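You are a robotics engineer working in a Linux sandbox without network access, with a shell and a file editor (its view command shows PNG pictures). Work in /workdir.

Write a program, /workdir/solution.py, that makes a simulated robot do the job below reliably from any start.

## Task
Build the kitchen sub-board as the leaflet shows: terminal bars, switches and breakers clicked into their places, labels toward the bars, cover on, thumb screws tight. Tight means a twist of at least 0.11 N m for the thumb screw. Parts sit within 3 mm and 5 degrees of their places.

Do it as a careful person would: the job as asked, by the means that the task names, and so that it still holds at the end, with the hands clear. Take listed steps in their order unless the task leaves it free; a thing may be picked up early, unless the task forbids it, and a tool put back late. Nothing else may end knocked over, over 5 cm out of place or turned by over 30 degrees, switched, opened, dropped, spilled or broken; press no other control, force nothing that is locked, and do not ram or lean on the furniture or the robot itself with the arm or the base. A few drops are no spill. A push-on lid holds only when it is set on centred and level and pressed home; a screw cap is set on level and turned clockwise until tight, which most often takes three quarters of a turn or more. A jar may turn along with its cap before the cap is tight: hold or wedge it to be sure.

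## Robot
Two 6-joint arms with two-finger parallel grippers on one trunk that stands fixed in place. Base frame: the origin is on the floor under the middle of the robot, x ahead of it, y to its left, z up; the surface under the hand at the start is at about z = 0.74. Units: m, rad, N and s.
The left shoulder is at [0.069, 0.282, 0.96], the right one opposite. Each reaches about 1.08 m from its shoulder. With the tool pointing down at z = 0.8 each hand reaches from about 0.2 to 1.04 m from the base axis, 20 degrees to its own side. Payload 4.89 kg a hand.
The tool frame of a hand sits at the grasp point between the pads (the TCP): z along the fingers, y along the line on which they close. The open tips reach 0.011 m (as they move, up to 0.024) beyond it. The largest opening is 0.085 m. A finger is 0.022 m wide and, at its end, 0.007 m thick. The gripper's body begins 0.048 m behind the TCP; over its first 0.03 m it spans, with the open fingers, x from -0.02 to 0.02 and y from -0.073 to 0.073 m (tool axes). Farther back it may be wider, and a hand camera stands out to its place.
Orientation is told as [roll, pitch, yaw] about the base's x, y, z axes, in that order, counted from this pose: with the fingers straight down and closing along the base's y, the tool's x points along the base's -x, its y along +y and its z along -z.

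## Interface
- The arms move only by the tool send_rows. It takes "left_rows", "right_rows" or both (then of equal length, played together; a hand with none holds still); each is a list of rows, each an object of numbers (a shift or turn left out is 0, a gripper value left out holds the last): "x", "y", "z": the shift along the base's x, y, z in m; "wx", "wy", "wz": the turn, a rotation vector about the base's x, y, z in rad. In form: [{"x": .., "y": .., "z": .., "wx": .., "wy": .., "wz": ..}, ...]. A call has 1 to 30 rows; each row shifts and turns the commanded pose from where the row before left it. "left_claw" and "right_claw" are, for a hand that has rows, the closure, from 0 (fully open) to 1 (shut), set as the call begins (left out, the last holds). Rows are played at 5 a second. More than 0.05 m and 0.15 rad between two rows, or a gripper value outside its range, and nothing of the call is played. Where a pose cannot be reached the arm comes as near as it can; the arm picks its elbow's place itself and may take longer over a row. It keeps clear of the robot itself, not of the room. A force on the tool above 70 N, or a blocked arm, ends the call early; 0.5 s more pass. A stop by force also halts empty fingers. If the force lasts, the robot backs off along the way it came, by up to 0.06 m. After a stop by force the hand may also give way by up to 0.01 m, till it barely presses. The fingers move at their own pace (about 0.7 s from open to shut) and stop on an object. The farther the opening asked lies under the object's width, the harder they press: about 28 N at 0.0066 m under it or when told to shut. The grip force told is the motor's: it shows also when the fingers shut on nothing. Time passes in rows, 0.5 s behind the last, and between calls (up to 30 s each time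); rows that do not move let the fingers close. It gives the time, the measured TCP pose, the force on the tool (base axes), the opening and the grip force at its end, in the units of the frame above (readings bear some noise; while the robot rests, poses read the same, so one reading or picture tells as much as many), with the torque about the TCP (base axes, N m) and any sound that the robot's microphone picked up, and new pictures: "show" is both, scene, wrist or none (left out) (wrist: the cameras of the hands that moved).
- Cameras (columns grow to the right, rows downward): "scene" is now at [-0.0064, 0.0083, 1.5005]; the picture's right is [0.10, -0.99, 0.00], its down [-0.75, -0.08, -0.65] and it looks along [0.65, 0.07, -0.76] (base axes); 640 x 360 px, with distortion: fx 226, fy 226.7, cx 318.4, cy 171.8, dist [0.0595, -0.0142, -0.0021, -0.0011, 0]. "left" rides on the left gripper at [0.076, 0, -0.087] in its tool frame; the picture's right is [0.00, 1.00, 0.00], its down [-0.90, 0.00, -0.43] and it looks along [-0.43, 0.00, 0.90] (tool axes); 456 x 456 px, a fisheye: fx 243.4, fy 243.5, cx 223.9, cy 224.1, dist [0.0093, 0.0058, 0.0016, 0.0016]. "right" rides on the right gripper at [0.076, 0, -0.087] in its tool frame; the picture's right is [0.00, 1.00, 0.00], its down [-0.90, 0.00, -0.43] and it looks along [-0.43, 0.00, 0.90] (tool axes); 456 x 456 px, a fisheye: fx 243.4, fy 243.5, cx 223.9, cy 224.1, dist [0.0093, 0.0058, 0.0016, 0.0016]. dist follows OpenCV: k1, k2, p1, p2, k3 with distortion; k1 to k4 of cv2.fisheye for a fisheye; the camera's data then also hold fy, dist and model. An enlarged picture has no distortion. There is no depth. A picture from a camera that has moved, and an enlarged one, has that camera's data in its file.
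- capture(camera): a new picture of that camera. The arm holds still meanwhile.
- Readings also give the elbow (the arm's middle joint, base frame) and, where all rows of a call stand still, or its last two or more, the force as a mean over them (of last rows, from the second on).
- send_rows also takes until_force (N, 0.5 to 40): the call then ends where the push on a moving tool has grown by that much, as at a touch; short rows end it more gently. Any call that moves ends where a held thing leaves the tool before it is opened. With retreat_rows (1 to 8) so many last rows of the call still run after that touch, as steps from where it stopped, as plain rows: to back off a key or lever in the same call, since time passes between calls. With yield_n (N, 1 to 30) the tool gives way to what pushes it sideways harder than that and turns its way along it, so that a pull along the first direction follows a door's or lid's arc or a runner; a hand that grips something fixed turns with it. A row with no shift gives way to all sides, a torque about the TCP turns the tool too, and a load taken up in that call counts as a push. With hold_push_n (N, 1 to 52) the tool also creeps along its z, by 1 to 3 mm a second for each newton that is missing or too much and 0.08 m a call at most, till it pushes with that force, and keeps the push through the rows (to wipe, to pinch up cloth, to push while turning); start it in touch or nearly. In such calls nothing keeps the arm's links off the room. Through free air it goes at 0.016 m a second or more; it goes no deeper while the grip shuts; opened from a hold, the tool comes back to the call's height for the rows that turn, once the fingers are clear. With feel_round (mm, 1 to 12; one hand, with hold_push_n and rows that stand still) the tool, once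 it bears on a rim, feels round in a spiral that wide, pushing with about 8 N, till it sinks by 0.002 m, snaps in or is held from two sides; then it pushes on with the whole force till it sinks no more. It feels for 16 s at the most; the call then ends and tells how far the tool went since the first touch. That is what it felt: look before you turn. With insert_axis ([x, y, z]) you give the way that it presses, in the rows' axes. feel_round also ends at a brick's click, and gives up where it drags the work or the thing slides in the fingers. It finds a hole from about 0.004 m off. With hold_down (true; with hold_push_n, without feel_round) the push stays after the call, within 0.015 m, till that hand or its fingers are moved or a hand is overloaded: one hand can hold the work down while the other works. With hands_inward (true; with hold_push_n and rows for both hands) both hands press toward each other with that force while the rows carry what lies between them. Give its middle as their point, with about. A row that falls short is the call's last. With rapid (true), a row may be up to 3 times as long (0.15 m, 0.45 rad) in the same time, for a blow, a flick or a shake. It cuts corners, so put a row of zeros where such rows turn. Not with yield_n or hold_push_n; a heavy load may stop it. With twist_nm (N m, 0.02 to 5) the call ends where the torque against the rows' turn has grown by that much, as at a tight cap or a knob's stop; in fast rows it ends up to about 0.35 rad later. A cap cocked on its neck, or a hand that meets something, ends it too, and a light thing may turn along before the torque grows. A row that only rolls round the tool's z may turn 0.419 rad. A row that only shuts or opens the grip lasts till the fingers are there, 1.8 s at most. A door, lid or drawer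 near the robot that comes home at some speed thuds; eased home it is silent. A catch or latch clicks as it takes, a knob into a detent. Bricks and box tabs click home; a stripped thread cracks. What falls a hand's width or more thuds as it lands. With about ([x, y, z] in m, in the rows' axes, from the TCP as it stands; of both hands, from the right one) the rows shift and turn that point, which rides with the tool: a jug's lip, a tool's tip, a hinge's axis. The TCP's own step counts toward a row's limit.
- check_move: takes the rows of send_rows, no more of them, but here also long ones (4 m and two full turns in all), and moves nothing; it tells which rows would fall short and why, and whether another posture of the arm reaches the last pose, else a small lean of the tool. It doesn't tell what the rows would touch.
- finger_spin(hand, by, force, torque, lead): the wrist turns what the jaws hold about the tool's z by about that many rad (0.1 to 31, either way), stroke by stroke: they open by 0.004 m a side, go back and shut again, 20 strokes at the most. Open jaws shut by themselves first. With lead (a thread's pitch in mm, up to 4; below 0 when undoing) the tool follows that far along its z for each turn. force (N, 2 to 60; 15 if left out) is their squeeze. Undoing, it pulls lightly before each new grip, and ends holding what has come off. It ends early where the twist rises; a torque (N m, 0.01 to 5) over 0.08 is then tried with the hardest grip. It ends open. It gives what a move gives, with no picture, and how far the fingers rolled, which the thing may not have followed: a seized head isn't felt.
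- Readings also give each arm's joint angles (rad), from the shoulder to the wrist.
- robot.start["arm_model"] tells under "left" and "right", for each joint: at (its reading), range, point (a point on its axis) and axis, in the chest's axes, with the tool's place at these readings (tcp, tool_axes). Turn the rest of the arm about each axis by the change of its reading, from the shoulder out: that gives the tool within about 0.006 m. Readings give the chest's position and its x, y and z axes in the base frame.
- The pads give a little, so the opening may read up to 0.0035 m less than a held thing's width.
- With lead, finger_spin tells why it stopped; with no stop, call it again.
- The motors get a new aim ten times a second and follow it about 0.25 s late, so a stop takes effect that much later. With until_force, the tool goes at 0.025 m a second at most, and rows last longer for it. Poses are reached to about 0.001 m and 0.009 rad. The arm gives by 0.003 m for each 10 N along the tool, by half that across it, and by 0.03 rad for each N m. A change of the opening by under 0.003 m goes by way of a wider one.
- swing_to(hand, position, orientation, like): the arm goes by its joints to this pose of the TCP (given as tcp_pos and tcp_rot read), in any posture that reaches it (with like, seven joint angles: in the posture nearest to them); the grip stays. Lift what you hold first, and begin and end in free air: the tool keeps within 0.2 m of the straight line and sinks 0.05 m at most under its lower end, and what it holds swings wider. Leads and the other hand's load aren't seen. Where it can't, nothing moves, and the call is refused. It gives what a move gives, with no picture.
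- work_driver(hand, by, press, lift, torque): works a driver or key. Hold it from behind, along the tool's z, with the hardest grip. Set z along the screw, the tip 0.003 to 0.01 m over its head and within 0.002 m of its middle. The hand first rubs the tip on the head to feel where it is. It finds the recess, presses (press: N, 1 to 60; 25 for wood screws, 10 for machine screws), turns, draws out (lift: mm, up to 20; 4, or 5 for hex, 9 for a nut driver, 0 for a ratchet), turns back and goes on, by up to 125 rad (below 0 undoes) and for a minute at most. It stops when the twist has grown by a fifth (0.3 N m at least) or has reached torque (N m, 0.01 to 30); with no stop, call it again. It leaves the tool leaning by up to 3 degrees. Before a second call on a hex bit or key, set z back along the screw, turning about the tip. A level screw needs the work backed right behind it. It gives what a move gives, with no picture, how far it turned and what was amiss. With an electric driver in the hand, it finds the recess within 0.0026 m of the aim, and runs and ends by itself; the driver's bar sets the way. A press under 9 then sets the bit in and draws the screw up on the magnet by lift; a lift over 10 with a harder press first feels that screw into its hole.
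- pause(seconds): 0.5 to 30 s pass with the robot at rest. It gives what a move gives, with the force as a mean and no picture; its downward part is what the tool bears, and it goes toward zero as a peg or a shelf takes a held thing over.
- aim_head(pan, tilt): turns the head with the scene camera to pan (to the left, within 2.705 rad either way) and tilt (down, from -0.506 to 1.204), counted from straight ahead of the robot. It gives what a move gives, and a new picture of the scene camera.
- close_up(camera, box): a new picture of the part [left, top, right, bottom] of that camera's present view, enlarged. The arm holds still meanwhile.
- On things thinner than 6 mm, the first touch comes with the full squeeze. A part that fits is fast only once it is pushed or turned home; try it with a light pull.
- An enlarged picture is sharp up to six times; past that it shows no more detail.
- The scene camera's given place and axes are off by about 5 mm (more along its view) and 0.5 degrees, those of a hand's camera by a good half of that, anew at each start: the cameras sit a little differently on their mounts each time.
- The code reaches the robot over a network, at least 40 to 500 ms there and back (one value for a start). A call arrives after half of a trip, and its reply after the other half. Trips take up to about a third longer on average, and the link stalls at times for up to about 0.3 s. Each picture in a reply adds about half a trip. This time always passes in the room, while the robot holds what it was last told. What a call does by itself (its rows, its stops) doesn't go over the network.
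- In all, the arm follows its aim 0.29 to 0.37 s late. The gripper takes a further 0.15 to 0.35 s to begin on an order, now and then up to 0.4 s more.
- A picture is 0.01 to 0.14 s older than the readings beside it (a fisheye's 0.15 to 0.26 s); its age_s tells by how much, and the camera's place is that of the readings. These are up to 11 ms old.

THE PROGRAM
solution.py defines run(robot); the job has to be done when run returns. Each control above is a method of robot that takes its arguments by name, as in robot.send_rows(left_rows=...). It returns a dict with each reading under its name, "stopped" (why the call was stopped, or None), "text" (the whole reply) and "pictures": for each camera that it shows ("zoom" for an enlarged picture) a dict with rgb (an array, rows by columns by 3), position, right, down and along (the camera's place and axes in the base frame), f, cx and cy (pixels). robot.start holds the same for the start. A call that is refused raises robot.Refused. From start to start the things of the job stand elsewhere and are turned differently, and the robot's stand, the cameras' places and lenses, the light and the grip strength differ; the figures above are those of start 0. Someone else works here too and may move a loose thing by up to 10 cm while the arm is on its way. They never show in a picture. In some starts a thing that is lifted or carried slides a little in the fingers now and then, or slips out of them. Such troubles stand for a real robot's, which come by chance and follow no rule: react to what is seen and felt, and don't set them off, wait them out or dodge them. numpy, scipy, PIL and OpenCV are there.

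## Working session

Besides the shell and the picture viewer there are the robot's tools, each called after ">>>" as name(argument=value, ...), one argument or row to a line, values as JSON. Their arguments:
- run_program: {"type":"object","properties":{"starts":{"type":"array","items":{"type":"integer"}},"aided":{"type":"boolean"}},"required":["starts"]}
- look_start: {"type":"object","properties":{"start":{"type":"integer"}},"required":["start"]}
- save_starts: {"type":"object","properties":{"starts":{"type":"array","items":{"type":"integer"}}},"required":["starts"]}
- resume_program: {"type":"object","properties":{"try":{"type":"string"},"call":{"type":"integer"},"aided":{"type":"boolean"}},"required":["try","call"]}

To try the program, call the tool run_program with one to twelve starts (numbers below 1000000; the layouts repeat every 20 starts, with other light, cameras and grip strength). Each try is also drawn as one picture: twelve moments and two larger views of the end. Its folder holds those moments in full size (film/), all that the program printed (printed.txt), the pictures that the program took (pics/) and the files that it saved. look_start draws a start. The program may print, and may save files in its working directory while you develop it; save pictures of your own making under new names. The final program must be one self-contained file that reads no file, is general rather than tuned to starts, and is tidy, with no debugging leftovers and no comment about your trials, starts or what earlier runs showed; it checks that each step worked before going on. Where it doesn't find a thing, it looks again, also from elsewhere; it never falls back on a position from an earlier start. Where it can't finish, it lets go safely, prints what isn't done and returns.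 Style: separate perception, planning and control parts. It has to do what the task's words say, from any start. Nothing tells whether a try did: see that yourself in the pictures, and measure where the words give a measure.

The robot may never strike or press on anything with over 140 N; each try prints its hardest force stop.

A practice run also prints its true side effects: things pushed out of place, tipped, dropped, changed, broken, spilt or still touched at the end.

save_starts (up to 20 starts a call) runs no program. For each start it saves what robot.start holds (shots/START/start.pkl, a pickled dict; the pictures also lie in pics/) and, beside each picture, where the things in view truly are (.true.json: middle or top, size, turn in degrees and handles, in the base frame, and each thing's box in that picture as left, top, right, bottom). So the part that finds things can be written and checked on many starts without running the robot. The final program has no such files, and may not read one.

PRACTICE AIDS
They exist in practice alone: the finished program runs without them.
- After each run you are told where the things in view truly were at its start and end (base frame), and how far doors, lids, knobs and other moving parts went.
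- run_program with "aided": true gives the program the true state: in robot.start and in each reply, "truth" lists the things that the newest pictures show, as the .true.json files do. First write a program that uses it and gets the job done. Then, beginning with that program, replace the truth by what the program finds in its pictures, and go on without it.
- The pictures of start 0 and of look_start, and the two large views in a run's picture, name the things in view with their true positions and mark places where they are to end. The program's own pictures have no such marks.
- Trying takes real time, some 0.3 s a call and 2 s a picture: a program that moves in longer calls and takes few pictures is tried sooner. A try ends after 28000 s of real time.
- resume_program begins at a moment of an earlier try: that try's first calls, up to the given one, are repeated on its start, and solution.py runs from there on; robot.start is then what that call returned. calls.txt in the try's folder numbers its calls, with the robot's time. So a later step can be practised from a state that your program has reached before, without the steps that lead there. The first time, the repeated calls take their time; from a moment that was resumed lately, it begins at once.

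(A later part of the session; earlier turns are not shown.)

```bash
cd /workdir && cat src/c_perception.py
```

```text
# ======================================================================================
# Perception
# ======================================================================================

# Each colour's usual tints, as mean and spread of the three values that tints() gives.
PALETTE = (
    ("block", (0.014, 0.018, 0.16), (0.008, 0.014, 0.13)),
    ("block", (0.033, 0.066, -0.41), (0.011, 0.021, 0.21)),
    ("blue", (-0.113, -0.405, -0.32), (0.010, 0.026, 0.25)),
    ("blue", (-0.093, -0.345, -0.49), (0.013, 0.031, 0.22)),
    ("board", (0.001, 0.039, 0.13), (0.008, 0.014, 0.14)),
    ("board", (0.010, 0.056, -0.10), (0.008, 0.014, 0.19)),
    ("brass", (-0.024, 0.003, -0.51), (0.040, 0.112, 0.21)),
    ("brass", (-0.012, -0.039, -0.14), (0.014, 0.046, 0.20)),
    ("dark", (-0.016, -0.081, -0.92), (0.021, 0.042, 0.22)),
    ("dark", (-0.042, -0.141, -0.77), (0.011, 0.020, 0.18)),
    ("green", (-0.206, -0.054, -0.44), (0.027, 0.024, 0.19)),
    ("green", (-0.203, 0.025, -0.83), (0.040, 0.024, 0.15)),
    ("grey", (-0.051, -0.154, 0.15), (0.008, 0.014, 0.22)),
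    ("grey", (-0.042, -0.132, -0.13), (0.009, 0.019, 0.24)),
    ("label", (-0.002, -0.086, 0.21), (0.065, 0.081, 0.19)),
    ("label", (-0.042, -0.132, 0.33), (0.008, 0.013, 0.19)),
    ("orange", (0.164, 0.192, -0.33), (0.018, 0.033, 0.24)),
    ("orange", (0.197, 0.256, -0.49), (0.015, 0.036, 0.20)),
    ("paper", (-0.043, -0.129, 0.50), (0.008, 0.013, 0.15)),
    ("paper", (-0.034, -0.105, 0.26), (0.009, 0.017, 0.18)),
    ("paper", (-0.015, -0.058, -0.03), (0.019, 0.035, 0.23)),
    ("purple", (0.042, -0.317, -0.21), (0.013, 0.022, 0.20)),
    ("purple", (0.038, -0.238, -0.51), (0.014, 0.025, 0.20)),
    ("red", (0.304, 0.106, -0.48), (0.045, 0.029, 0.18)),
    ("red", (0.396, 0.168, -0.65), (0.042, 0.030, 0.18)),
    ("slate", (-0.039, -0.121, -0.47), (0.009, 0.022, 0.20)),
    ("slate", (-0.053, -0.162, -0.26), (0.008, 0.015, 0.24)),
    ("steel", (-0.051, -0.150, 0.05), (0.009, 0.018, 0.16)),
    ("steel", (-0.032, -0.101, -0.09), (0.012, 0.029, 0.18)),
    ("table", (0.002, 0.005, -0.12), (0.008, 0.013, 0.16)),
    ("table", (-0.005, -0.009, 0.06), (0.008, 0.013, 0.12)),
    ("teal", (-0.241, -0.270, -0.32), (0.025, 0.020, 0.16)),
    ("teal", (-0.186, -0.190, -0.45), (0.023, 0.037, 0.17)),
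    ("white", (-0.026, -0.078, -0.09), (0.009, 0.024, 0.20)),
    ("white", (-0.044, -0.135, 0.43), (0.008, 0.015, 0.19)),
    ("yellow", (0.007, 0.237, -0.11), (0.011, 0.046, 0.15)),
    ("yellow", (0.027, 0.291, -0.36), (0.014, 0.034, 0.14)),
    ("table", (0.010, 0.020, -0.60), (0.015, 0.030, 0.30)),
    ("other", (0.000, -0.100, 0.00), (0.300, 0.300, 1.00)),
)
COLOURS = sorted({row[0] for row in PALETTE})
PIXEL_OFFSET = (-0.15, -0.47)   # of an enlarged picture's middle from the stated one


def tints(rgb, table):
    """Redness, yellowness and log brightness of colours, taken relative to the table's colour."""
    red, green, blue = np.moveaxis((rgb + 4) / (table + 4), -1, 0)
    total = red + green + blue
    return np.stack([(red - green) / total, (red + green - 2 * blue) / (2 * total), np.log(total / 3)], -1)


def doubt(shifts, turns, axes=np.eye(3)):
    """A pose's uncertainty as a matrix, from its spreads in mm and rad along and about the axes."""
    return np.kron(np.eye(2), axes) * np.r_[np.broadcast_to(shifts, 3) * MM, np.broadcast_to(turns, 3)]


def moved(shape, pose, steps):
    """The pose after each step; steps turn the shape about its middle."""
    steps = np.reshape(steps, (-1, 6))
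    poses = np.tile(np.eye(4), (len(steps), 1, 1))
    poses[:, :3, :3] = Rotation.from_rotvec(steps[:, 3:]).as_matrix() @ pose[:3, :3]
    poses[:, :3, 3] = apply(pose, shape.middle) + steps[:, :3] - poses[:, :3, :3] @ shape.middle
    return poses


def resting(shape, up, yaw, place):
    """The pose in which the shape stands with its direction up on top, its middle over the place."""
    pose = turn(Z * yaw) @ swing(up, Z)
    lowest = apply(pose, shape.corners)[:, 2].min()
    return shift(*(place - np.r_[apply(pose, shape.middle)[:2], lowest])) @ pose


@dataclass
class Camera:
    """What has been learnt of a camera: its true pose in its stated one, and the table's colour in it."""
    correction: np.ndarray = field(default_factory=frame)
    table: np.ndarray = None

    def balance(self, views, table_z):
        x, y = np.mgrid[0.3:0.85:0.005, -0.6:0.5:0.005]
        points = np.c_[x.ravel(), y.ravel(), np.full(x.size, table_z)]
        samples = np.concatenate([sample(v.rgb, v.project(points)[v.holds(points)]) for v in views])
        self.table = np.median(samples, 0)
        for width in (0.05, 0.03, 0.02):
            self.table = np.median(samples[np.hypot(*tints(samples, self.table)[:, :2].T) < width], 0)


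def sample(image, pixels):
    """The image's values at the pixels, interpolated."""
    rows = np.moveaxis(pixels[..., ::-1], -1, 0)
    return np.stack([ndimage.map_coordinates(layer, rows, order=1, mode="nearest")
                     for layer in np.moveaxis(image, 2, 0)], -1)


def stated_pose(picture):
    return frame(np.column_stack([picture[k] for k in ("right", "down", "along")]), picture["position"])


class View:
    """An enlarged picture. robot_parts are the (shape, pose) of the robot that may show in it."""

    def __init__(self, picture, camera, robot_parts=()):
        self.rgb = np.asarray(picture["rgb"], np.float32)
        self.camera, self.robot_parts = camera, list(robot_parts)
        self.stated, self.f = stated_pose(picture), picture["f"]
        self.centre = np.array([picture["cx"], picture["cy"]]) + PIXEL_OFFSET
        self.size = np.array(self.rgb.shape[1::-1])

    @property
    def pose(self):
        return self.stated @ self.camera.correction

    def pixels(self, local):
        return self.centre + self.f * local[..., :2] / np.maximum(local[..., 2:], 1e-3)

    def project(self, points):
        return self.pixels(apply(inv(self.pose), points))

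    def holds(self, points, border=3):
        pixels = self.project(points)
        return ((pixels > border) & (pixels < self.size - 1 - border)).all(-1)

    def distance(self, points):
        return np.linalg.norm(points - self.pose[:3, 3], axis=-1)

    def cast(self, shape, pose, pixels):
        """Shape.cast through the pixels, and the rays' start and directions in the shape's frame."""
        local = inv(pose) @ self.pose
        rays = unit(np.c_[(pixels - self.centre) / self.f, np.ones(len(pixels))]) @ local[:3, :3].T
        return (*shape.cast(local[:3, 3], rays), local[:3, 3], rays)

    @cached_property
    def likeness(self):
        """For each colour a half-size map, from 0 to 1, of how well it explains the picture."""
        values = tints(cv2.pyrDown(self.rgb), self.camera.table).astype(np.float32)
        maps = np.zeros((len(COLOURS), *values.shape[:2]), np.float32)
        for colour, mean, spread in PALETTE:
            squares = (((values - np.float32(mean)) / np.float32(spread)) ** 2).sum(2)
            maps[COLOURS.index(colour)] += (1 + squares / 6) ** -4.5 / np.prod(spread)
        maps[COLOURS.index("table")] *= 3
        return (maps / maps.max(0)) ** 0.5

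    def like(self, colours, pixels):
        """The likeness of the pixels to the colours (indices into COLOURS)."""
        column, row = np.moveaxis(np.clip(pixels / 2 + 0.5, 0, (self.size - 1) // 2).astype(int), -1, 0)
        return self.likeness[colours, row, column]

    @cached_property
    def slopes(self):
        """The colour gradients along columns and rows, in units of the picture's usual gradient."""
        smooth = cv2.GaussianBlur(self.rgb, (0, 0), 0.9)
        slopes = np.dstack([cv2.Sobel(smooth, cv2.CV_32F, *order) for order in ((1, 0), (0, 1))])
        return slopes / max(np.median(np.linalg.norm(slopes, axis=2)), 1e-3)


class Sight:
    """A view, with the depth of what is known to stand in it."""
    CELL = 4

    def __init__(self, view, things):
        self.view = view
        grid = np.dstack(np.meshgrid(*(np.arange(0, n + self.CELL, self.CELL) for n in view.size)))
        depth = np.full(grid.shape[:2], np.inf)
        for shape, pose in view.robot_parts + [(thing.shape, thing.pose) for thing in things]:
            corners = view.project(apply(pose, shape.corners))
            inside = ((grid >= corners.min(0)) & (grid <= corners.max(0))).all(2)
            if inside.any():
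                depth[inside] = np.minimum(depth[inside], view.cast(shape, pose, grid[inside])[0])
        self.depth = ndimage.minimum_filter(depth, 3)

    def clear_beyond(self, points):
        """The points' pixels, and how far the sight is clear beyond each; far below 0 outside the picture."""
        local = apply(inv(self.view.pose), points)
        pixels = self.view.pixels(local)
        inside = np.clip(pixels, 3, self.view.size - 4)
        cells = (inside / self.CELL + 0.5).astype(int)
        near = np.linalg.norm(local, axis=-1) * (1 - 2 * self.CELL / self.view.f) - 2 * MM
        return pixels, np.where((inside == pixels).all(-1), self.depth[cells[..., 1], cells[..., 0]] - near, -1)

    def shows(self, points):
        return self.clear_beyond(points)[1] > 0


class Patches:
    """Points on the side of a shape that faces a sight, with their colours. Those of the rim around
    the shape count against it."""

    def __init__(self, sight, shape, pose, count):
        self.sight, view = sight, sight.view
        corners = view.project(apply(pose, shape.corners))
        low, high = np.clip([corners.min(0), corners.max(0)], -0.4 * view.size, 1.4 * view.size)
        step = max(np.sqrt(np.prod(high - low) / count), (high - low).max() / 60, 1.0)
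        rim = max(0.11 * np.sqrt(np.prod(high - low)), 2.1 * step)
        grid = np.dstack(np.meshgrid(*(np.arange(a - rim, b + rim, step) for a, b in zip(low, high))))
        depth, piece, _, eye, rays = view.cast(shape, pose, grid.reshape(-1, 2))
        gap, nearest = ndimage.distance_transform_edt((piece < 0).reshape(grid.shape[:2]), return_indices=True)
        nearest = np.ravel_multi_index(nearest.reshape(2, -1), gap.shape, mode="clip")
        keep = (gap.ravel() < rim / step) & (piece[nearest] >= 0)
        names, colours = np.unique(shape.colours[piece[nearest[keep]]], return_inverse=True)
        on_shape = piece[keep] >= 0
        areas = np.bincount(colours[on_shape], minlength=len(names)) + 4.0
        self.points = eye + rays[keep] * depth[nearest[keep], None]
        self.colours = np.array([COLOURS.index(name) for name in names], int)[colours]
        self.weights = np.where(on_shape, 1, -0.6) / np.sqrt(areas[colours])
        self.gains = np.maximum(self.weights, 0)

    def read(self, poses):
        """For each pose and point: whether it shows, and how like its colour the picture is there."""
        pixels, clear = self.sight.clear_beyond(self.points @ poses[:, :3, :3].transpose(0, 2, 1) + poses[:, None, :3, 3])
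        return clear > 0, self.sight.view.like(self.colours, pixels)


def colour_scorer(sights, shape, pose, count):
    """A function that tells how much the colours speak for poses near this one; hidden parts say nothing."""
    patches = [Patches(sight, shape, pose, count) for sight in sights]
    most = sum(p.gains.sum() for p in patches) + 1.0

    def scores(poses):
        readings = [(p.weights, *p.read(poses)) for p in patches]
        return sum((shown * (like - 0.4)) @ weights for weights, shown, like in readings) / most

    return scores


def colour_match(sights, shape, pose):
    """How well the colours that show agree, 1 at best, and how much of the shape the best sight shows."""
    agreed, seen, shares = 0.0, 1.0, [0.0]
    for patches in (Patches(sight, shape, pose, 1000) for sight in sights):
        shown, like = (values[0] for values in patches.read(pose[None]))
        agreed, seen = agreed + (shown * like) @ patches.weights, seen + shown @ patches.gains
        shares.append(shown @ patches.gains / (patches.gains.sum() + 1e-9))
    return agreed / seen, max(shares)


def fit_colours(sights, shape, pose, spread):
    """The pose near this one at which the colours agree best."""
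    random = np.random.default_rng(0)
    for _ in range(2):
        scorer = colour_scorer(sights, shape, pose, 600)
        mean, width = np.zeros(6), np.ones(6)
        for _ in range(5):
            draws = mean + width * random.normal(size=(100, 6))
            scores = scorer(moved(shape, pose, draws @ spread.T)) - 0.002 * (draws ** 2).sum(1)
            best = draws[np.argsort(scores)[-14:]]
            mean, width = best.mean(0), 0.35 * width + 0.75 * best.std(0)
        pose, spread = moved(shape, pose, spread @ mean)[0], spread * 0.5
    return pose


class Outline:
    """The edges that a sight shows of a shape, and the picture's edges that belong to them."""

    def __init__(self, sight, shape, pose):
        self.view = view = sight.view
        points, along = shape.edges(apply(inv(pose), view.pose[:3, 3]))
        shown = sight.shows(apply(pose, points))
        self.points, self.along = points[shown], along[shown]
        pixels, normals, grain = self._drawn(pose)
        one, two = (view.cast(shape, pose, pixels + side * normals)[:3] for side in (-1, 1))
        distance, slack = view.distance(apply(pose, self.points)), 5 * grain + 0.3 * MM
        nearest = np.minimum(one[0], two[0])
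        contrast = shape.colours[one[1]] != shape.colours[two[1]]
        crease = (one[2] != two[2]) | (np.maximum(one[0], two[0]) > nearest + 2 * slack)
        keep = (np.abs(nearest - distance) < slack) & (contrast | crease)
        self.points, self.along, self.plain = self.points[keep], self.along[keep], contrast[keep]

    def _drawn(self, pose):
        """The points' pixels, the edges' normals in the picture, and a pixel's size at each point."""
        local = inv(self.view.pose) @ pose
        points = apply(local, self.points)
        pixels = self.view.pixels(points)
        ahead = unit(self.view.pixels(apply(local, self.points + self.along * 1e-5)) - pixels)
        return pixels, ahead[:, ::-1] * (1, -1), points[:, 2] / self.view.f

    def match(self, pose, reach):
        """Finds each point's edge along its normal, within reach mm or, at least, that many pixels."""
        pixels, self.normals, grain = self._drawn(pose)
        self.scale = np.maximum(MM / grain, 1.5)
        span = np.linspace(-1, 1, 21)
        offsets = span * (reach * self.scale + 1)[:, None]
        slopes = sample(self.view.slopes, pixels[:, None] + offsets[..., None] * self.normals[:, None])
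        across = slopes[..., :3] * self.normals[:, None, :1] + slopes[..., 3:] * self.normals[:, None, 1:]
        strength = np.linalg.norm(across, axis=2)
        before, at, after = strength[:, :-2], strength[:, 1:-1], strength[:, 2:]
        merit = ((at > before) & (at >= after)) * np.sqrt(at) * np.exp(-1.5 * span[1:-1] ** 2)
        best = np.arange(len(pixels)), merit.argmax(1)
        peak = 0.5 * (after - before)[best] / np.maximum((2 * at - before - after)[best], 1e-6)
        offset = offsets[:, 1:-1][best] + np.clip(peak, -0.5, 0.5) * (offsets[:, 1] - offsets[:, 0])
        self.found = pixels + offset[:, None] * self.normals
        self.trust = np.clip((at[best] * (merit[best] > 0) - 1) / 2, 0, 1)

    def misses(self, pose):
        """How far each point lies from its edge, in mm or, where pixels are coarse, in 1.5 pixels."""
        return ((self.view.project(apply(pose, self.points)) - self.found) * self.normals).sum(1) / self.scale

    def rates(self, pose, middle):
        """The change of the misses with a step of the shape about its middle, and with one of the camera."""
        points = apply(pose, self.points)
        local = apply(inv(self.view.pose), points)
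        pull = np.c_[self.normals, -(self.normals * local[:, :2]).sum(1) / local[:, 2]]
        pull *= (self.view.f / local[:, 2] / self.scale)[:, None]
        outer = pull @ self.view.pose[:3, :3].T
        return np.c_[outer, np.cross(points - middle, outer), -pull, -np.cross(local, pull)]


@dataclass
class Fit:
    pose: np.ndarray = None
    edges: float = 0.0      # the share of the plain edges that were found where the pose puts them
    colours: float = 0.0
    seen: float = 0.0

    @property
    def merit(self):
        return (self.edges + self.colours) / 2

    @property
    def weight(self):
        """The merit, less for what is mostly hidden."""
        return self.merit * min(1.0, 0.55 + 0.6 * self.seen)


def fit_edges(sights, shape, pose, spread, reach=2.0, camera=None):
    """Draws the shape's edges onto the pictures' edges, from a pose that is known to within spread.
    If a camera is given, its correction is fitted too."""
    unknowns = 12 if camera else 6
    firmness = np.diag(np.r_[np.zeros(6), [(3 * MM) ** -2] * 3, [0.006 ** -2] * 3])[:unknowns, :unknowns]
    firmness[:6, :6] = np.linalg.inv(spread @ spread.T)
    total = np.zeros(unknowns)
    for stage, width in enumerate(np.geomspace(reach, 0.7, 5)):
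        if stage % 2 == 0:
            outlines = [Outline(sight, shape, pose) for sight in sights]
        for outline in outlines:
            outline.match(pose, width)
        trust = np.concatenate([o.trust for o in outlines])
        for _ in range(3):
            misses = np.concatenate([o.misses(pose) for o in outlines])
            rates = np.concatenate([o.rates(pose, apply(pose, shape.middle)) for o in outlines])[:, :unknowns]
            weighted = rates.T * (trust / (1 + (misses / (0.3 * width)) ** 2) ** 2 / 0.6 ** 2)
            step = -np.linalg.solve(weighted @ rates + firmness, weighted @ misses + firmness @ total)
            total += step
            pose = moved(shape, pose, step[:6])[0]
            if camera:
                camera.correction = camera.correction @ nudge(frame(), step[6:])
    plain = np.concatenate([o.plain for o in outlines])
    met = (trust * (np.abs(misses) < 0.5))[plain]
    return Fit(pose, met.sum() / (len(met) + 5), *colour_match(sights, shape, pose))


def fit_mount(camera, shape, pose, sightings):
    """Sets the camera's correction, and returns the shape's level pose, that best explain the (view, pose)
    at which the shape was seen in each view by itself."""
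    targets = [(view, view.project(apply(seen, shape.corners))) for view, seen in sightings]
    sizes = np.array([0.02, 0.02, 5 * MM, 1e-4, 1e-4, 0.1, *[3 * MM] * 3, *[0.006] * 3])

    def misses(unknowns):
        camera.correction = nudge(frame(), (unknowns * sizes)[6:])
        corners = apply(nudge(pose, (unknowns * sizes)[:6]), shape.corners)
        return np.concatenate([unknowns, *((view.project(corners) - seen).ravel() / 3 for view, seen in targets)])

    best = optimize.least_squares(misses, np.zeros(12), loss="soft_l1").x
    misses(best)
    return nudge(pose, (best * sizes)[:6])
```

```bash
cd /workdir && cat src/d_scene.py
```

```text
SURE_FIT, GOOD_FIT, FAIR_FIT, POOR_FIT = 0.68, 0.56, 0.45, 0.3
WORK_AREA, CELL = np.array([(0.26, -0.72), (1.2, 0.85)]), 5 * MM
ODD_UPS = tuple(unit(np.array(up, float)) for up in itertools.product((-1, 0, 1), repeat=3)
                if 0 < np.abs(up).sum() < 3)


def table_grid(area):
    return np.dstack(np.meshgrid(*(np.arange(*span, CELL) for span in area.T), indexing="ij"))


def top_view(sights, colour, grid, z, clearance=0.0):
    """How much of the colour shows over each point of the grid, where the sight is clear beyond it."""
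    like, seen = np.zeros((2, *grid.shape[:2]))
    for sight in sights:
        pixels, clear = sight.clear_beyond(np.dstack([grid, np.full(grid.shape[:2], z)]))
        like += (clear > clearance) * sight.view.like(COLOURS.index(colour), pixels) ** 2
        seen += clear > clearance
    return like / (seen + 0.5)


def colour_spots(sights, thing, grid, table_z, unexplained):
    """The few places where a patch of the thing's colour and size shows, best first."""
    size = thing.shape.radius / CELL
    evidence = 0
    for height in np.array([0.2, 0.5, 0.9]) * thing.shape.corners[:, 2].max() + 5 * MM:
        like = top_view(sights, thing.colour, grid, table_z + height, 0.09 * unexplained)
        here, about = (ndimage.gaussian_filter(like, width * size, mode="constant") for width in (0.45, 1.4))
        evidence = np.maximum(evidence, here ** 2 / (here + 4 * about + 1e-6))
    peaks = (evidence == ndimage.maximum_filter(evidence, int(size) + 3)) & (evidence > 0.08 * evidence.max())
    return grid[peaks][np.argsort(-evidence[peaks])][:5]


def rough_poses(sights, thing, place, ups):
    """The resting poses around a place whose colours agree best, best first."""
    shape = thing.shape
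    span = np.linspace(-0.45, 0.45, 11) * shape.radius
    steps = np.array([(x, y, 0, 0, 0, 0) for x in span for y in span])
    guesses = []
    for up in ups:
        turns = np.pi * 2 / (thing.symmetry if abs(up[2]) > 0.99 else 1)
        for yaw in np.arange(0, turns, np.pi / 15):
            pose = resting(shape, up, yaw, place)
            poses = moved(shape, pose, steps)
            scores = colour_scorer(sights, shape, pose, 200)(poses)
            guesses.append((scores.max(), poses[scores.argmax()]))
    chosen = []
    for _, pose in sorted(guesses, key=lambda guess: -guess[0]):
        if len(chosen) < 4 and all(apart(pose, other)[1] > 0.5 for other in chosen):
            chosen.append(pose)
    return chosen


def refine(sights, shape, pose, spread, rough=False):
    """Fits colours and then edges, from a pose that may be some way off. A rough fit is judged by its colours."""
    pose = fit_colours(sights, shape, pose, spread)
    fit = fit_edges(sights, shape, pose, spread, reach=max(2.5, 0.06 * shape.radius / MM))
    return Fit(fit.pose, fit.colours, fit.colours, fit.seen) if rough else fit


def free_doubt(thing):
    """How far a thing may lie from the nearest of the poses that a search tries."""
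    size = thing.shape.radius / MM
    if not isinstance(thing, Part):
        return doubt((0.08 * size, 0.08 * size, 2), (0.004, 0.004, 0.08))
    tilt = min(0.15, 7 / size)
    return doubt((0.08 * size + 1, 0.08 * size + 1, 4), (tilt, tilt, 0.1))


def follow_up(sights, shape, pose, small, large):
    """Fits a pose that is most likely right to within small, but may be off by large."""
    fit = fit_edges(sights, shape, pose, small, reach=1.5)
    for factor in (0.5, 1.5):
        if fit.merit < SURE_FIT:
            fit = max(fit, refine(sights, shape, pose, factor * large), key=lambda fit: fit.merit)
    return fit


def levelled(pose, table_z):
    """The pose set flat on the table."""
    return shift(*pose[:2, 3], table_z) @ turn(Z * np.arctan2(pose[1, 0], pose[0, 0]))


def squared(hold, planned):
    """A part's pose in the tool once the pads have centred it and turned its faces parallel to them."""
    middle = apply(inv(planned), 0.015 * Z)
    pose = swing(hold[:3, :3] @ planned[1, :3], Y) @ frame(hold[:3, :3])
    return shift(*(apply(hold, middle) * (1, 0, 1) - apply(pose, middle))) @ pose


class Scene:
    """What is known of the table top."""

    def __init__(self):
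        self.table_z, self.area = 0.74, WORK_AREA.copy()
        self.box = back_box()
        self.parts = leaflet_parts()
        self.stands = [leaflet_stand("leaflet stand"), leaflet_stand("other stand")]
        self.boards = [parts_board("first board"), parts_board("second board")]
        self.block = screw_block()
        self.fitted = []

    @property
    def loose(self):
        return [part for part in self.parts if part not in self.fitted]

    def known(self, *but):
        things = [self.box, *self.stands, *self.boards, self.block, *self.loose]
        return [thing for thing in things if thing.pose is not None and thing not in but]

    def join(self, part):
        """From now on the part counts as a piece of the box."""
        self.fitted.append(part)
        self.box.shape = self.box.shape.with_part(part.shape, part.seat, loosely=not part.pull)
        if part.shape.radius > 0.8 * self.box.shape.radius:
            self.box.colour = part.colour

    def sights(self, views, thing):
        return [Sight(view, self.known(thing, *self.boards, self.block)) for view in views]

    def obstacles(self, *but):
        table = Solids(shift(0.8, 0, self.table_z - 0.05)[None], np.array([[0.6, 1.5, 0.05]]), np.zeros(1))
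        return Solids.joined([table] + [t.shape.solids(t.margin).at(t.pose) for t in self.known(*but)])

    def has_room(self, thing, pose):
        """Whether the thing can be there: on the table, and not inside anything that is known."""
        middle = apply(pose, thing.shape.middle)
        if (middle[:2] != np.clip(middle[:2], *self.area)).any() or middle[2] < self.table_z:
            return False
        twins = [other for other in self.known(thing) if other.colour == thing.colour]
        if any(np.linalg.norm(twin.middle - middle) < 0.7 * thing.shape.radius for twin in twins):
            return False
        others = [t.shape.solids().at(t.pose) for t in self.known(thing, *self.boards)]
        return not others or thing.shape.solids().at(pose).slack(Solids.joined(others)) > -9.5 * MM

    def measure_table(self, views):
        """Narrows the work area sideways to where the wooden table is."""
        grid, sights = table_grid(WORK_AREA), [Sight(view, []) for view in views]
        wood = np.maximum(*(top_view(sights, colour, grid, self.table_z) for colour in ("table", "board")))
        strips = ndimage.label(wood[grid[:, 0, 0] > 0.45].mean(0) > 0.08)[0]
        widest = np.bincount(strips, strips > 0).argmax()
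        self.area[:, 1] = grid[0, strips == widest, 1][[0, -1]]

    def best_fit_at(self, thing, sights, spot, thorough=False, rough=False):
        """The best fit of the thing around a spot on the table. A thorough one also tries odd attitudes
        and places on top of other things; a rough one goes by colours alone."""
        above = np.r_[spot, self.table_z + thing.shape.middle[2]]
        near = [sight for sight in sights if sight.view.holds(above, -0.5 * thing.shape.radius / MM)]
        near.sort(key=lambda sight: sight.view.distance(above) / sight.view.f)
        odd, best = thorough and isinstance(thing, Part), Fit()
        for height in (0.005, 0.03) if odd else (0.005 * isinstance(thing, Part),):
            place = np.r_[spot, self.table_z + height]
            for pose in rough_poses(near[:4], thing, place, ODD_UPS if odd else thing.ups) if near else ():
                fit = refine(near, thing.shape, pose, free_doubt(thing) * (2 if odd else 1), rough)
                if fit.weight > best.weight and self.has_room(thing, fit.pose):
                    best = fit
        return best

    def candidates(self, thing, views, thorough=False, rough=False):
        """Fits of the thing at the places where its colour shows, best first."""
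        sights, fits = self.sights(views, thing), []
        for spot in colour_spots(sights, thing, table_grid(self.area), self.table_z, not thorough):
            fits.append(self.best_fit_at(thing, sights, spot, thorough, rough))
            if fits[-1].weight > SURE_FIT:
                break
        return sorted((fit for fit in fits if fit.weight > POOR_FIT), key=lambda fit: -fit.weight)

    def search(self, thing, views, rough=False):
        """Notes the pose of the best candidate, or None."""
        best = (self.candidates(thing, views, rough=rough) or [Fit()])[0]
        thing.pose = best.pose
        return best

    def search_block(self, views):
        """Notes on which corner of which board the block sits, if that shows."""
        sights = self.sights(views, self.block)
        fits = [fit_edges(sights, self.block.shape, board.pose @ spin, doubt(1, 0.005))
                for board in self.boards if board.pose is not None for spin in board.spins]
        best = max(fits, key=lambda fit: fit.edges, default=Fit())
        self.block.pose = best.pose if best.edges > POOR_FIT else None
        return best

    def track(self, thing, views, least=FAIR_FIT):
        """Brings the pose of a thing that should be about where it was up to date. Tells whether it is there."""
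        sights = self.sights([view for view in views if view.holds(thing.middle, -100)], thing)
        if not sights:
            return False
        if thing is self.box:
            pose, small = levelled(thing.pose, self.table_z), doubt((1.5, 1.5, 0.8), (0.002, 0.002, 0.01))
            large = doubt((6, 6, 0.8), (0.002, 0.002, 0.05))
        else:
            pose, small, large = thing.pose, doubt(1, 0.02), free_doubt(thing)
        fit = follow_up(sights, thing.shape, pose, small, large)
        if fit.merit > least:
            thing.pose = fit.pose
        return fit.merit > least

    def track_held(self, part, view, tool):
        """The same for a part between the pads, where it can only slide and turn in their plane."""
        small = doubt((1, 0.5, 1), (0.008, 0.02, 0.008), tool[:3, :3])
        large = doubt((5, 0.5, 5), (0.02, 0.12, 0.01), tool[:3, :3])
        fit = follow_up([Sight(view, self.known(*self.parts, *self.boards, self.block))], part.shape, part.pose, small, large)
        if fit.merit > FAIR_FIT:
            part.pose = fit.pose
        return fit.merit > FAIR_FIT

    def calibrate(self, camera, views):
        """Fits the camera's correction, the box's pose and the table's height to views of the box."""
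        box, before = self.box, camera.correction
        sights = self.sights(views, box)
        fits = [follow_up([sight], box.shape, box.pose, doubt(4, 0.01), doubt((9, 9, 5), (0.01, 0.01, 0.03)))
                for sight in sights]
        sightings = [(view, fit.pose) for view, fit in zip(views, fits) if fit.merit > GOOD_FIT]
        if len(sightings) < 4:
            return False
        fit = Fit(fit_mount(camera, box.shape, box.pose, sightings))
        for reach in (2.5, 1.5):
            fit = fit_edges(sights, box.shape, levelled(fit.pose, fit.pose[2, 3]),
                            doubt(3, (0.0003, 0.0003, 0.02)), reach, camera)
        if fit.merit < GOOD_FIT:
            camera.correction = before
            return False
        box.pose, self.table_z = fit.pose, fit.pose[2, 3]
        return True

    def seat_of(self, part, pose):
        """Of the part's seats, which differ by turns after which it looks the same, the nearest to the pose."""
        return min((part.seat @ spin for spin in part.spins), key=lambda seat: apart(self.box.pose @ seat, pose)[1])

    def is_seated(self, part, above=3 * MM):
        """Whether the part, as last seen, is in its seat or no more than so far above it."""
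        seat = self.box.pose @ self.seat_of(part, part.pose)
        x, y, z = part.middle - apply(seat, part.shape.middle)
        angle = angle_between(seat[:3, 2], part.pose[:3, 2]) if part.symmetry > 2 else apart(seat, part.pose)[1]
        return np.hypot(x, y) < 3 * MM and -4 * MM < z < above and angle < (0.08 if part.symmetry <= 2 else 0.15)
```

```bash
cd /workdir && cat src/e_planning.py src/f_control.py
```

```text
# ======================================================================================
# Planning
# ======================================================================================

DOWN = frame(np.diag([-1.0, 1.0, -1.0]))    # the tool's axes with the fingers straight down
CRUISE = 0.125                              # over the table, for the lowest point that travels
MOST_LEAN = 1.0
RELEASE_GAP = 2.5 * MM
STROKE = 1.5                                # as far as the fingers can roll beside a switch
MARGINS = {"finger": 1 * MM, "link": 2 * MM, "body": 6 * MM}


class Setback(Exception):
    """A step went otherwise than planned; it may be tried again."""


def beam(start, end, half, beyond):
    """A box around a link's axis: its pose and its half sides."""
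    pose = shift(*(start + end) / 2) @ swing(Z, unit(end - start))
    return pose, (half, half, np.linalg.norm(end - start) / 2 + beyond)


class Arm:
    """Where an arm can put its hand, elbow up, and where its links then are."""
    UPPER, FORE, INSET, WRIST, HAND = 0.425, 0.392, 0.134, 0.1, 0.242
    MOST_SPAN, MOST_ROLL = 0.811, 2.85

    def __init__(self, name):
        self.name, self.side = name, 1 if name == "left" else -1
        self.base = np.array([0.06, 0.42 * self.side, 0.96])

    def _wrist(self, place, pointing):
        """The wrist's centre, the normal of the arm's plane, and the direction of the link before the hand."""
        centre = place - self.HAND * pointing
        x, y, _ = centre - self.base
        heading = np.arctan2(y, x) + self.side * np.arcsin(min(1.0, self.INSET / np.hypot(x, y)))
        across = np.array([-np.sin(heading), np.cos(heading), 0])
        return centre, across, unit(np.cross(pointing, across))

    def roll(self, pose):
        """The last joint's angle at this pose of the tool."""
        ahead = self._wrist(pose[:3, 3], pose[:3, 2])[2]
        return np.arctan2(-pose[:3, 0] @ np.cross(ahead, pose[:3, 2]), -pose[:3, 0] @ ahead)

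    def pose_at(self, place, pointing, roll):
        ahead = self._wrist(place, pointing)[2]
        x = -np.cos(roll) * ahead - np.sin(roll) * np.cross(ahead, pointing)
        return frame(np.column_stack([x, np.cross(pointing, x), pointing]), place)

    def links(self, pose):
        """The wrist and forearm as solids, or None if the pose is out of reach."""
        centre, across, ahead = self._wrist(pose[:3, 3], pose[:3, 2])
        bend = centre - self.WRIST * ahead
        end = bend + self.side * self.INSET * across
        out = end - self.base
        span = np.linalg.norm(out)
        if not 0.22 < span < self.MOST_SPAN or abs(self.roll(pose)) > self.MOST_ROLL:
            return None
        along = (self.UPPER ** 2 - self.FORE ** 2 + span ** 2) / (2 * span)
        elbow = self.base + (along * out + np.sqrt(self.UPPER ** 2 - along ** 2) * np.cross(out, across)) / span
        poses, half = zip(beam(centre + 0.05 * pose[:3, 2], centre, 0.04, 0.045), beam(centre, bend, 0.038, 0.045),
                          beam(bend, end, 0.038, 0.045), beam(end, elbow, 0.04, 0.04))
        return Solids(np.array(poses), np.array(half), np.full(4, 8 * MM))

    def sweep(self, start, end):
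        """Close-set poses from start (left out) to end, on which the last joint turns steadily."""
        rolls = self.roll(start), self.roll(end)
        turning = abs(rolls[1] - rolls[0]) + angle_between(start[:3, 2], end[:3, 2])
        count = int(max(apart(start, end)[0] / 0.0149, turning / 0.06)) + 1
        return [self.pose_at((1 - t) * start[:3, 3] + t * end[:3, 3], unit((1 - t) * start[:3, 2] + t * end[:3, 2]),
                             (1 - t) * rolls[0] + t * rolls[1]) for t in np.arange(1, count + 1) / count]


@lru_cache(maxsize=None)
def hand_solids(opening):
    shape = hand_shape(opening)
    return shape.solids(np.array([MARGINS[kind] for kind in shape.colours[:-1]]))


@dataclass
class Rig:
    """An arm, its hand's opening, and the solids of what it holds in the tool's frame."""
    arm: Arm
    opening: float
    load: Solids = None

    @property
    def solids(self):
        hand = hand_solids(round(self.opening, 4))
        return Solids.joined([hand, self.load]) if self.load else hand

    def slack(self, poses, obstacles, enough=0.01):
        """The least spare room at these poses, up to enough; -1 if one is out of reach."""
        links = [self.arm.links(pose) for pose in poses]
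        if not all(links):
            return -1.0
        return Solids.joined([self.solids.at(poses), *links]).slack(obstacles, enough)

    def lowest(self, pose):
        solids = self.solids.at(pose)
        return (solids.poses[:, 2, 3] - (np.abs(solids.poses[:, 2, :3]) * solids.half).sum(1)).min()


def perches(rig, pose, table_z):
    """Poses over this one at travelling height, drawn back towards the shoulder more and more."""
    rise = max(0.0, table_z + CRUISE - rig.lowest(pose))
    back = unit((rig.arm.base - pose[:3, 3]) * (1, 0.3, 0))
    return [shift(*(distance * back + rise * Z)) @ pose for distance in (0, 0.025, 0.05, 0.1, 0.17, 0.26)]


def perch(rig, pose, scene, obstacles):
    """The free pose at travelling height that is nearest to this one."""
    return max(perches(rig, pose, scene.table_z), key=lambda p: min(rig.slack([p], obstacles), 0))


def route(rig, start, goal, scene, obstacles):
    """Waypoints to the goal: straight if it is near, else up, across and down."""
    allowed = min(0.0, max(rig.slack([start], obstacles), -0.02), max(rig.slack([goal], obstacles), -0.002)) - 0.5 * MM

    def free(*stops):
        return all(rig.slack(rig.arm.sweep(a, b), obstacles) >= allowed for a, b in zip(stops, stops[1:]))

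    def ways_up(pose):
        ways = []
        for top in perches(rig, pose, scene.table_z):
            rise = top[2, 3] - pose[2, 3]
            ways += [stops for stops in ([pose, shift(z=share * rise) @ pose, top] for share in (1, 0.4, 0))
                     if free(*stops)][:1]
        return ways

    if np.hypot(*(goal - start)[:2, 3]) < 0.06 and apart(start, goal)[1] < 0.3 and free(start, goal):
        return [goal]
    pairs = itertools.product(enumerate(ways_up(start)), enumerate(ways_up(goal)))
    for (_, out), (_, into) in sorted(pairs, key=lambda pair: pair[0][0] + pair[1][0]):
        if free(out[-1], into[-1]):
            return out[1:] + into[::-1]
    raise Setback("there is no free way")


@dataclass(eq=False)
class Grasp:
    tool: np.ndarray    # the tool's pose in the part's frame
    width: float
    cost: float


def face_grasps(part, axis, block, extra_cost):
    """Grasps that pinch a block of the part along an axis, from all around and at many depths."""
    span = np.reshape(block[:6], (3, 2)) * MM
    closing, width = np.eye(3)[axis], span[axis, 1] - span[axis, 0]
    stations = [[span[k].mean()] if k == axis else np.arange(span[k, 0] + MM / 2, span[k, 1], MM) for k in range(3)]
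    face = np.array(list(itertools.product(*stations)))
    enough = min(0.25 * len(face), 100)
    for tilt in np.radians(np.arange(-180, 180, 15)):
        pointing = apply(turn(closing * tilt), -Z)
        sideways = np.cross(closing, pointing)
        for depth, offset in itertools.product(np.arange(-16, 15, 2) * MM, np.arange(-12, 13, 3) * MM):
            tip = span.mean(1) + depth * pointing + offset * sideways
            behind = (tip - face) @ pointing
            touched = face[(behind > 0) & (behind < PAD_LENGTH) & (np.abs((face - tip) @ sideways) < PAD_WIDTH / 2)]
            if len(touched) >= enough:
                lever = np.hypot(*(touched.mean(0) - span.mean(1))[:2])
                cost = extra_cost + 0.6 * np.log(400 / min(len(touched), 400)) + 40 * lever + 15 * abs(offset)
                for sign in (1, -1):
                    axes = np.column_stack([sign * sideways, sign * closing, pointing])
                    yield Grasp(frame(axes, tip - fingertip(width) * pointing), width, cost)


@lru_cache(maxsize=None)
def grasps(part):
    return [grasp for pinch in part.pinches for grasp in face_grasps(part, *pinch)]


@lru_cache(maxsize=None)
def suits(part, grasp):
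    """Whether nothing of the hand but its pads meets the part."""
    hand = hand_solids(round(grasp.width + 2.6 * MM, 4)).at(grasp.tool @ shift(z=1.2 * MM))
    return hand.slack(part.shape.solids()) > 0


def standoff(part, tool, opening):
    """How far the tool, at this pose in the part's frame, has to draw back to be clear of the part."""
    return fingertip(opening) - apply(inv(tool), part.shape.corners)[:, 2].min() + 12 * MM


def lean(tool):
    return np.arccos(np.clip(-tool[..., 2, 2], -1, 1))


def tightness(slack):
    return max(0.0, 1 - slack / (5 * MM)) ** 2


def pick_cost(arm, part, tool, width, obstacles):
    """The cost of picking with the tool at this pose, and the opening to come with; None if it cannot be done."""
    closed = Rig(arm, width).slack([tool @ shift(z=MM), shift(z=0.025) @ tool], obstacles)
    if closed < 0:
        return None
    options = []
    for gap, cost in ((7 * MM, 0), (3.5 * MM, 0.5)):
        opening = min(width + 2 * gap, WIDEST)
        back = standoff(part, inv(part.pose) @ tool, opening)
        slack = Rig(arm, opening).slack([tool @ shift(z=-share * back) for share in (0, 0.5, 1)], obstacles)
        if slack >= 0:
            options.append((cost + tightness(min(slack, closed)) + 0.03 * arm.roll(tool) ** 2, opening))
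        if slack > 2 * MM:
            break
    return min(options, default=None)


def put_cost(arm, tool, width, obstacles):
    """The cost of letting go with the tool at this pose; None if it cannot be done."""
    poses = [tool, tool @ shift(z=-0.03), shift(z=0.025) @ tool, shift(z=0.06) @ tool]
    slack = Rig(arm, width + 2 * RELEASE_GAP).slack(poses, obstacles)
    if slack >= 0:
        slack = min(slack, Rig(arm, width).slack([tool], obstacles))
    return tightness(slack) + 0.03 * arm.roll(tool) ** 2 if slack >= 0 else None


def best_put(arm, targets, tool, width, obstacles):
    """Of the part's target poses, the one that suits a hold (the tool in the part's frame), with its cost."""
    best = None
    for target in sorted(targets, key=lambda t: abs(arm.roll(t @ tool)))[:8]:
        cost = put_cost(arm, target @ tool, width, obstacles)
        if cost is not None and (best is None or cost < best[0]):
            best = cost, target
            if cost < 0.3:
                break
    return best


def free_places(scene, part, near):
    """A few level places on the table or on a board with room for the part and the fingers."""
    radius = np.hypot(*part.shape.corners[:, :2].T).max() + 8 * MM
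    obstacles = scene.obstacles(part)
    places = []
    for x, y in itertools.product(np.arange(0.38, 0.8, 0.02), scene.box.pose[1, 3] + np.arange(-0.44, 0.45, 0.02)):
        z, level = scene.table_z, True
        for board in (board for board in scene.boards if board.pose is not None):
            outside = (np.abs(apply(inv(board.pose), (x, y, z))[:2]) - board.shape.spans[0, :2, 1]).max()
            level &= abs(outside) > radius + 5 * MM
            z += board.shape.spans[0, 2, 1] * (outside < 0)
        column = Solids(shift(x, y, z + 0.16)[None], np.array([[radius, radius, 0.1]]), np.zeros(1))
        foot = Solids(shift(x, y, z + 0.07)[None], np.array([[radius, radius, 0.02]]), np.zeros(1))
        room = Solids.joined([column, foot, foot.at(shift(z=-0.045))]).slack(obstacles, 0.05) if level else -1
        if room > 0:
            places.append((np.hypot(x - near[0], y - near[1]) + abs(x - 0.55) - 6 * room, (x, y, z)))
    chosen = []
    for _, place in sorted(places):
        if len(chosen) < 3 and all(np.hypot(*np.subtract(place, other)[:2]) > 0.1 for other in chosen):
            chosen.append(np.array(place))
    return chosen


def set_down_targets(scene, part):
    """For each attitude in which the part may be set down, its poses at free places."""
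    places = free_places(scene, part, part.pose[:3, 3])
    return [[resting(part.shape, up, yaw, place) for yaw in np.arange(12) * np.pi / 6]
            for up in part.rests for place in places]


@dataclass
class Transfer:
    """How a part is to be picked and where it then goes."""
    arm: Arm
    tool: np.ndarray    # the tool's pose in the part's frame
    width: float
    opening: float
    target: np.ndarray
    to_seat: bool


def level_spin(part):
    """The turn of a round part about its axis that makes its y axis level."""
    slope_x, slope_y = part.pose[2, :2]
    if part.symmetry <= 2 or np.hypot(slope_x, slope_y) < 0.3:
        return frame()
    return turn(Z * np.arctan2(slope_y, slope_x))


def best_transfer(scene, part, arms, targets, to_seat, shunned):
    """The cheapest transfer of the part to one of the targets, which differ by turns about the upright."""
    obstacles, options = scene.obstacles(part), grasps(part)
    tools = np.array([grasp.tool for grasp in options])
    put_lean = lean(targets[0] @ tools)
    costs = np.array([grasp.cost for grasp in options]) + (3 if to_seat else 1) * put_lean ** 2
    costs += 0.4 * to_seat * (tools[:, :2, 0] @ part.lead_in[:2] < 0)   # the camera sees more from the free side
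    queue = []
    for spin in (level_spin(part) @ spin for spin in part.spins):
        picks = part.pose @ spin @ tools
        fine = (lean(picks) < MOST_LEAN) & (put_lean < (part.lean if to_seat else MOST_LEAN))
        fine &= picks[:, 2, 3] + 0.012 * picks[:, 2, 2] > scene.table_z
        for arm in arms:
            total = costs + lean(picks) ** 2 + 0.7 * (arm.side * (part.pose[1, 3] - scene.box.pose[1, 3]) < 0)
            for pose in shunned:
                total = total + 2 * (np.abs(picks[:, :3, 1] @ pose[:3, 1]) > 0.9) * (picks[:, :3, 2] @ pose[:3, 2] > 0.95)
            queue += [(total[k], arm, spin, options[k]) for k in np.flatnonzero(fine)]
    best, best_cost, feasible, puts = None, np.inf, 0, {}
    for cost, arm, spin, grasp in sorted(queue, key=lambda entry: entry[0])[:3000]:
        if cost > best_cost or feasible > 30:
            break
        if not suits(part, grasp) or puts.get((arm, grasp), True) is None:
            continue
        pick = pick_cost(arm, part, part.pose @ spin @ grasp.tool, grasp.width, obstacles)
        if pick and (arm, grasp) not in puts:
            puts[arm, grasp] = best_put(arm, targets, grasp.tool, grasp.width, obstacles)
        if pick and puts[arm, grasp]:
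            feasible += 1
            put, target = puts[arm, grasp]
            if cost + pick[0] + put < best_cost:
                best_cost = cost + pick[0] + put
                best = Transfer(arm, spin @ grasp.tool, grasp.width, pick[1], target @ inv(spin), to_seat)
    return best


def seat_targets(scene, part):
    return [scene.box.pose @ part.seat @ spin for spin in part.spins]


def plan_transfer(scene, part, arms, shunned=()):
    """Takes the part to its seat if one grasp can do that; else sets it down where and how the next can."""
    plan = best_transfer(scene, part, arms, seat_targets(scene, part), True, shunned)
    for targets in () if plan else set_down_targets(scene, part):
        plan = plan or best_transfer(scene, part, arms, targets, False, shunned)
    if not plan:
        raise Setback("there is no way to grasp it")
    return plan


def plan_turning(scene, screw, arms):
    """The arm that turns a thumb screw, and its tool's pose in the box's frame in the middle of a stroke."""
    options, obstacles = [], scene.obstacles(scene.box)
    for arm, yaw in itertools.product(arms, (0, np.pi)):
        tool = shift(*screw.seat[:2, 3], (COVER_Z + COVER_TOP + 3) * MM + fingertip(SCREW_HEAD)) @ turn(Z * yaw) @ DOWN
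        pose = scene.box.pose @ tool
        if Rig(arm, 0.03).slack([pose @ turn(Z * STROKE * share) for share in (-0.5, 0, 0.5)], obstacles) > 0:
            options.append((abs(arm.roll(pose)) - 10 * arm.side * pose[1, 3], arm, tool))
    if not options:
        raise Setback("neither hand can turn it")
    return min(options, key=lambda option: option[0])[1:]
# ======================================================================================
# Control
# ======================================================================================

ROW_KEYS = ("x", "y", "z", "wx", "wy", "wz")
STILL = np.zeros(6)
WIDE_BOX = (96, 40, 352, 296)   # the part of a hand camera's picture that the fingers leave free


def thinned(start, poses):
    """As few of the close-set poses as keep each step within a row's limits."""
    kept = [start]
    for pose, following in zip(poses, poses[1:]):
        distance, angle = apart(kept[-1], following)
        if distance > 0.046 or angle > 0.135:
            kept.append(pose)
    return kept[1:] + poses[-1:]


class Hand:
    """One arm's hand: its readings, its camera and its motions."""

    def __init__(self, robot, name):
        self.robot, self.name = robot, name
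        self.arm, self.camera = Arm(name), Camera()
        self.load = self.hold = self.width = None   # what it holds, that thing's pose in the tool, how wide
        self._read(robot.start)
        self.aim = self.pose                        # the commanded pose, from which the rows count
        picture = robot.start["pictures"].get(name) or robot.capture(camera=name)["pictures"][name]
        self.mount = inv(self.pose) @ stated_pose(picture)
        self.lens = picture["f"], np.array([picture["cx"], picture["cy"]]), picture["rgb"].shape[0]

    def _moved_to(self, pose):
        self.pose = pose
        if self.load:
            self.load.pose = pose @ self.hold

    def _read(self, reply):
        axes = Rotation.from_euler("xyz", reply[f"{self.name}_tcp_rot"]).as_matrix()
        self._moved_to(frame(axes, reply[f"{self.name}_tcp_pos"]) @ DOWN)
        self.opening = reply[f"{self.name}_opening"]
        self.pressing = np.linalg.norm(reply[f"{self.name}_force"]) > 8

    @property
    def rig(self):
        load = self.load.shape.solids(2 * MM).at(self.hold) if self.load else None
        return Rig(self.arm, self.opening, load)

    def _send(self, steps, opening=None, **options):
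        """Plays the steps as rows. Tells whether the call was stopped."""
        options[f"{self.name}_rows"] = [dict(zip(ROW_KEYS, map(float, step))) for step in steps]
        if opening is not None:
            options[f"{self.name}_claw"] = float(np.clip(1 - opening / WIDEST, 0, 1))
        try:
            reply = self.robot.send_rows(**options)
        except self.robot.Refused as refusal:
            raise Setback(f"a move was refused: {refusal}") from refusal
        self._read(reply)
        for step in steps:
            self.aim = nudge(self.aim, step)
        self._correct_aim(bool(reply["stopped"]), np.any(steps))
        for sound in ("snap", "pop"):
            if self.load and sound in str(reply.get("heard")):
                self.load.clicked = sound == "snap"
        if self.load and (self.opening < self.width - 5 * MM or "left the tool" in str(reply["stopped"])):
            self.width = self.opening
            if self.opening < 2 * MM or reply["stopped"]:
                self.load = None
            raise Setback("it slipped in the fingers")
        return bool(reply["stopped"])

    def _correct_aim(self, stopped, has_moved):
        """The arm scatters about its aim and gives under load, so a reading corrects the aim only in part,
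        unless the rows were cut short."""
        scatter = step_between(self.aim, self.pose)
        fell_short = np.linalg.norm(scatter[:3]) > 6 * MM or np.linalg.norm(scatter[3:]) > 0.03
        if stopped or not self.pressing:
            self.aim = nudge(self.aim, scatter * (1 if stopped or fell_short else 0.2 * has_moved))

    def _play(self, poses, rest, **options):
        steps = [step_between(a, b) for a, b in zip([self.aim, *poses], poses)]
        return self._send(steps + [STILL] * rest, **options)

    def follow(self, waypoints):
        """Goes through the waypoints in free air and comes to rest."""
        stops = [self.aim, *waypoints]
        poses = [pose for a, b in zip(stops, stops[1:]) if max(apart(a, b)) > 1e-4
                 for pose in thinned(a, self.arm.sweep(a, b))]
        while poses:
            now, poses = line(self.aim, poses[0], 0.049, 0.148) + poses[1:24], poses[24:]
            self._play(now, 0 if poses else 3)
            if apart(self.pose, now[-1])[0] > 0.012:
                raise Setback("the arm fell short")

    def feel(self, goal, force, length=5 * MM):
        """Goes straight to the goal unless the push grows by the force. Tells whether it did."""
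        distance, angle = apart(self.aim, goal)
        poses = line(self.aim, goal, max(length, distance / 28), max(0.04, angle / 28))
        return self._play(poses, 0, until_force=force)

    def press(self, z, force):
        """Pushes straight down with the force, towards the height z, and then takes the pressure off."""
        if not self.feel(shift(z=z - (4 + 0.7 * force) * MM - self.aim[2, 3]) @ self.aim, force, 0.15 * MM * force):
            self._play(line(self.aim, self.pose, 5 * MM), 1)

    def grope(self, radius):
        """Slides the load, lightly pressed, along a spiral until it drops in and meets a side."""
        start = shift(z=-1.5 * MM) @ self.aim
        self._play([start], 1)
        spiral = [shift(*apply(turn(Z * 19 * share), X * radius * share)) @ start for share in np.linspace(0, 1, 30) ** 0.5]
        if not self._play(spiral[1:], 0, until_force=4):
            self._play([shift(z=1.5 * MM) @ start], 1)

    def spread(self, opening):
        """Sets the fingers to an opening; what they held is let go."""
        self.load = None
        if abs(opening - self.opening) > 1.5 * MM:
            self._send([STILL] * 2, opening)

    def take(self, part, width):
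        """Shuts the fingers on the part."""
        before = self.opening
        self._send([STILL] * 3, 0.0)
        if abs(self.opening - width) > 4 * MM:
            self.spread(before)
            raise Setback("the fingers did not shut on it as planned")
        self.load, self.hold, self.width = part, inv(self.pose) @ part.pose, width

    def roll_to(self, goal, opening, pace=0.4, **options):
        """Sets the fingers, then rolls the hand about its own axis to the goal. Tells whether it was stopped."""
        angle = step_between(self.aim, goal)[3:] @ goal[:3, 2]
        count = int(abs(angle) / pace) + 1
        rolls = [np.r_[0, 0, 0, goal[:3, 2] * angle / count]] * count
        return self._send([STILL, step_between(self.aim, goal @ turn(-Z * angle)), *rolls], opening, **options)

    def stroke(self, middle, angle, width, twist, pace):
        """Turns a knob clockwise by one stroke. Tells whether it took the twist."""
        self.roll_to(middle @ turn(-Z * angle / 2), width + 2 * RELEASE_GAP)
        return self.roll_to(middle @ turn(Z * angle / 2), 0.0, pace, twist_nm=twist)

    def look(self, points=None):
        """A picture of the points, or a wide one."""
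        box = WIDE_BOX
        if points is not None:
            f, centre, size = self.lens
            local = apply(inv(self.pose @ self.mount), points)
            pixels = centre + f * unit(local[:, :2]) * np.arctan2(np.hypot(*local[:, :2].T), local[:, 2])[:, None]
            low, high = np.clip([pixels.min(0), pixels.max(0)], 50, size - 50)
            half = max((high - low).max() / 2, 38)
            middle = np.clip((low + high) / 2, half + 30, size - half - 30)
            box = np.clip([*(middle - half), *(middle + half)], 0, size)
        picture = self.robot.close_up(camera=self.name, box=[int(side) for side in box])["pictures"]["zoom"]
        self._moved_to(stated_pose(picture) @ inv(self.mount))
        return View(picture, self.camera, [(hand_shape(self.opening), self.pose)])


class Head:
    def __init__(self, robot):
        self.robot, self.camera = robot, Camera()

    def look(self, pan, tilt):
        whole = self.robot.aim_head(pan=pan, tilt=tilt)["pictures"]["scene"]
        centre, half = np.array([whole["cx"], whole["cy"]]), whole["f"] * np.array([0.62, 0.35])
        box = np.clip([centre - half, centre + half], 0, whole["rgb"].shape[1::-1])
        reply = self.robot.close_up(camera="scene", box=[int(side) for side in box.ravel()])
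        return View(reply["pictures"]["zoom"], self.camera)
```

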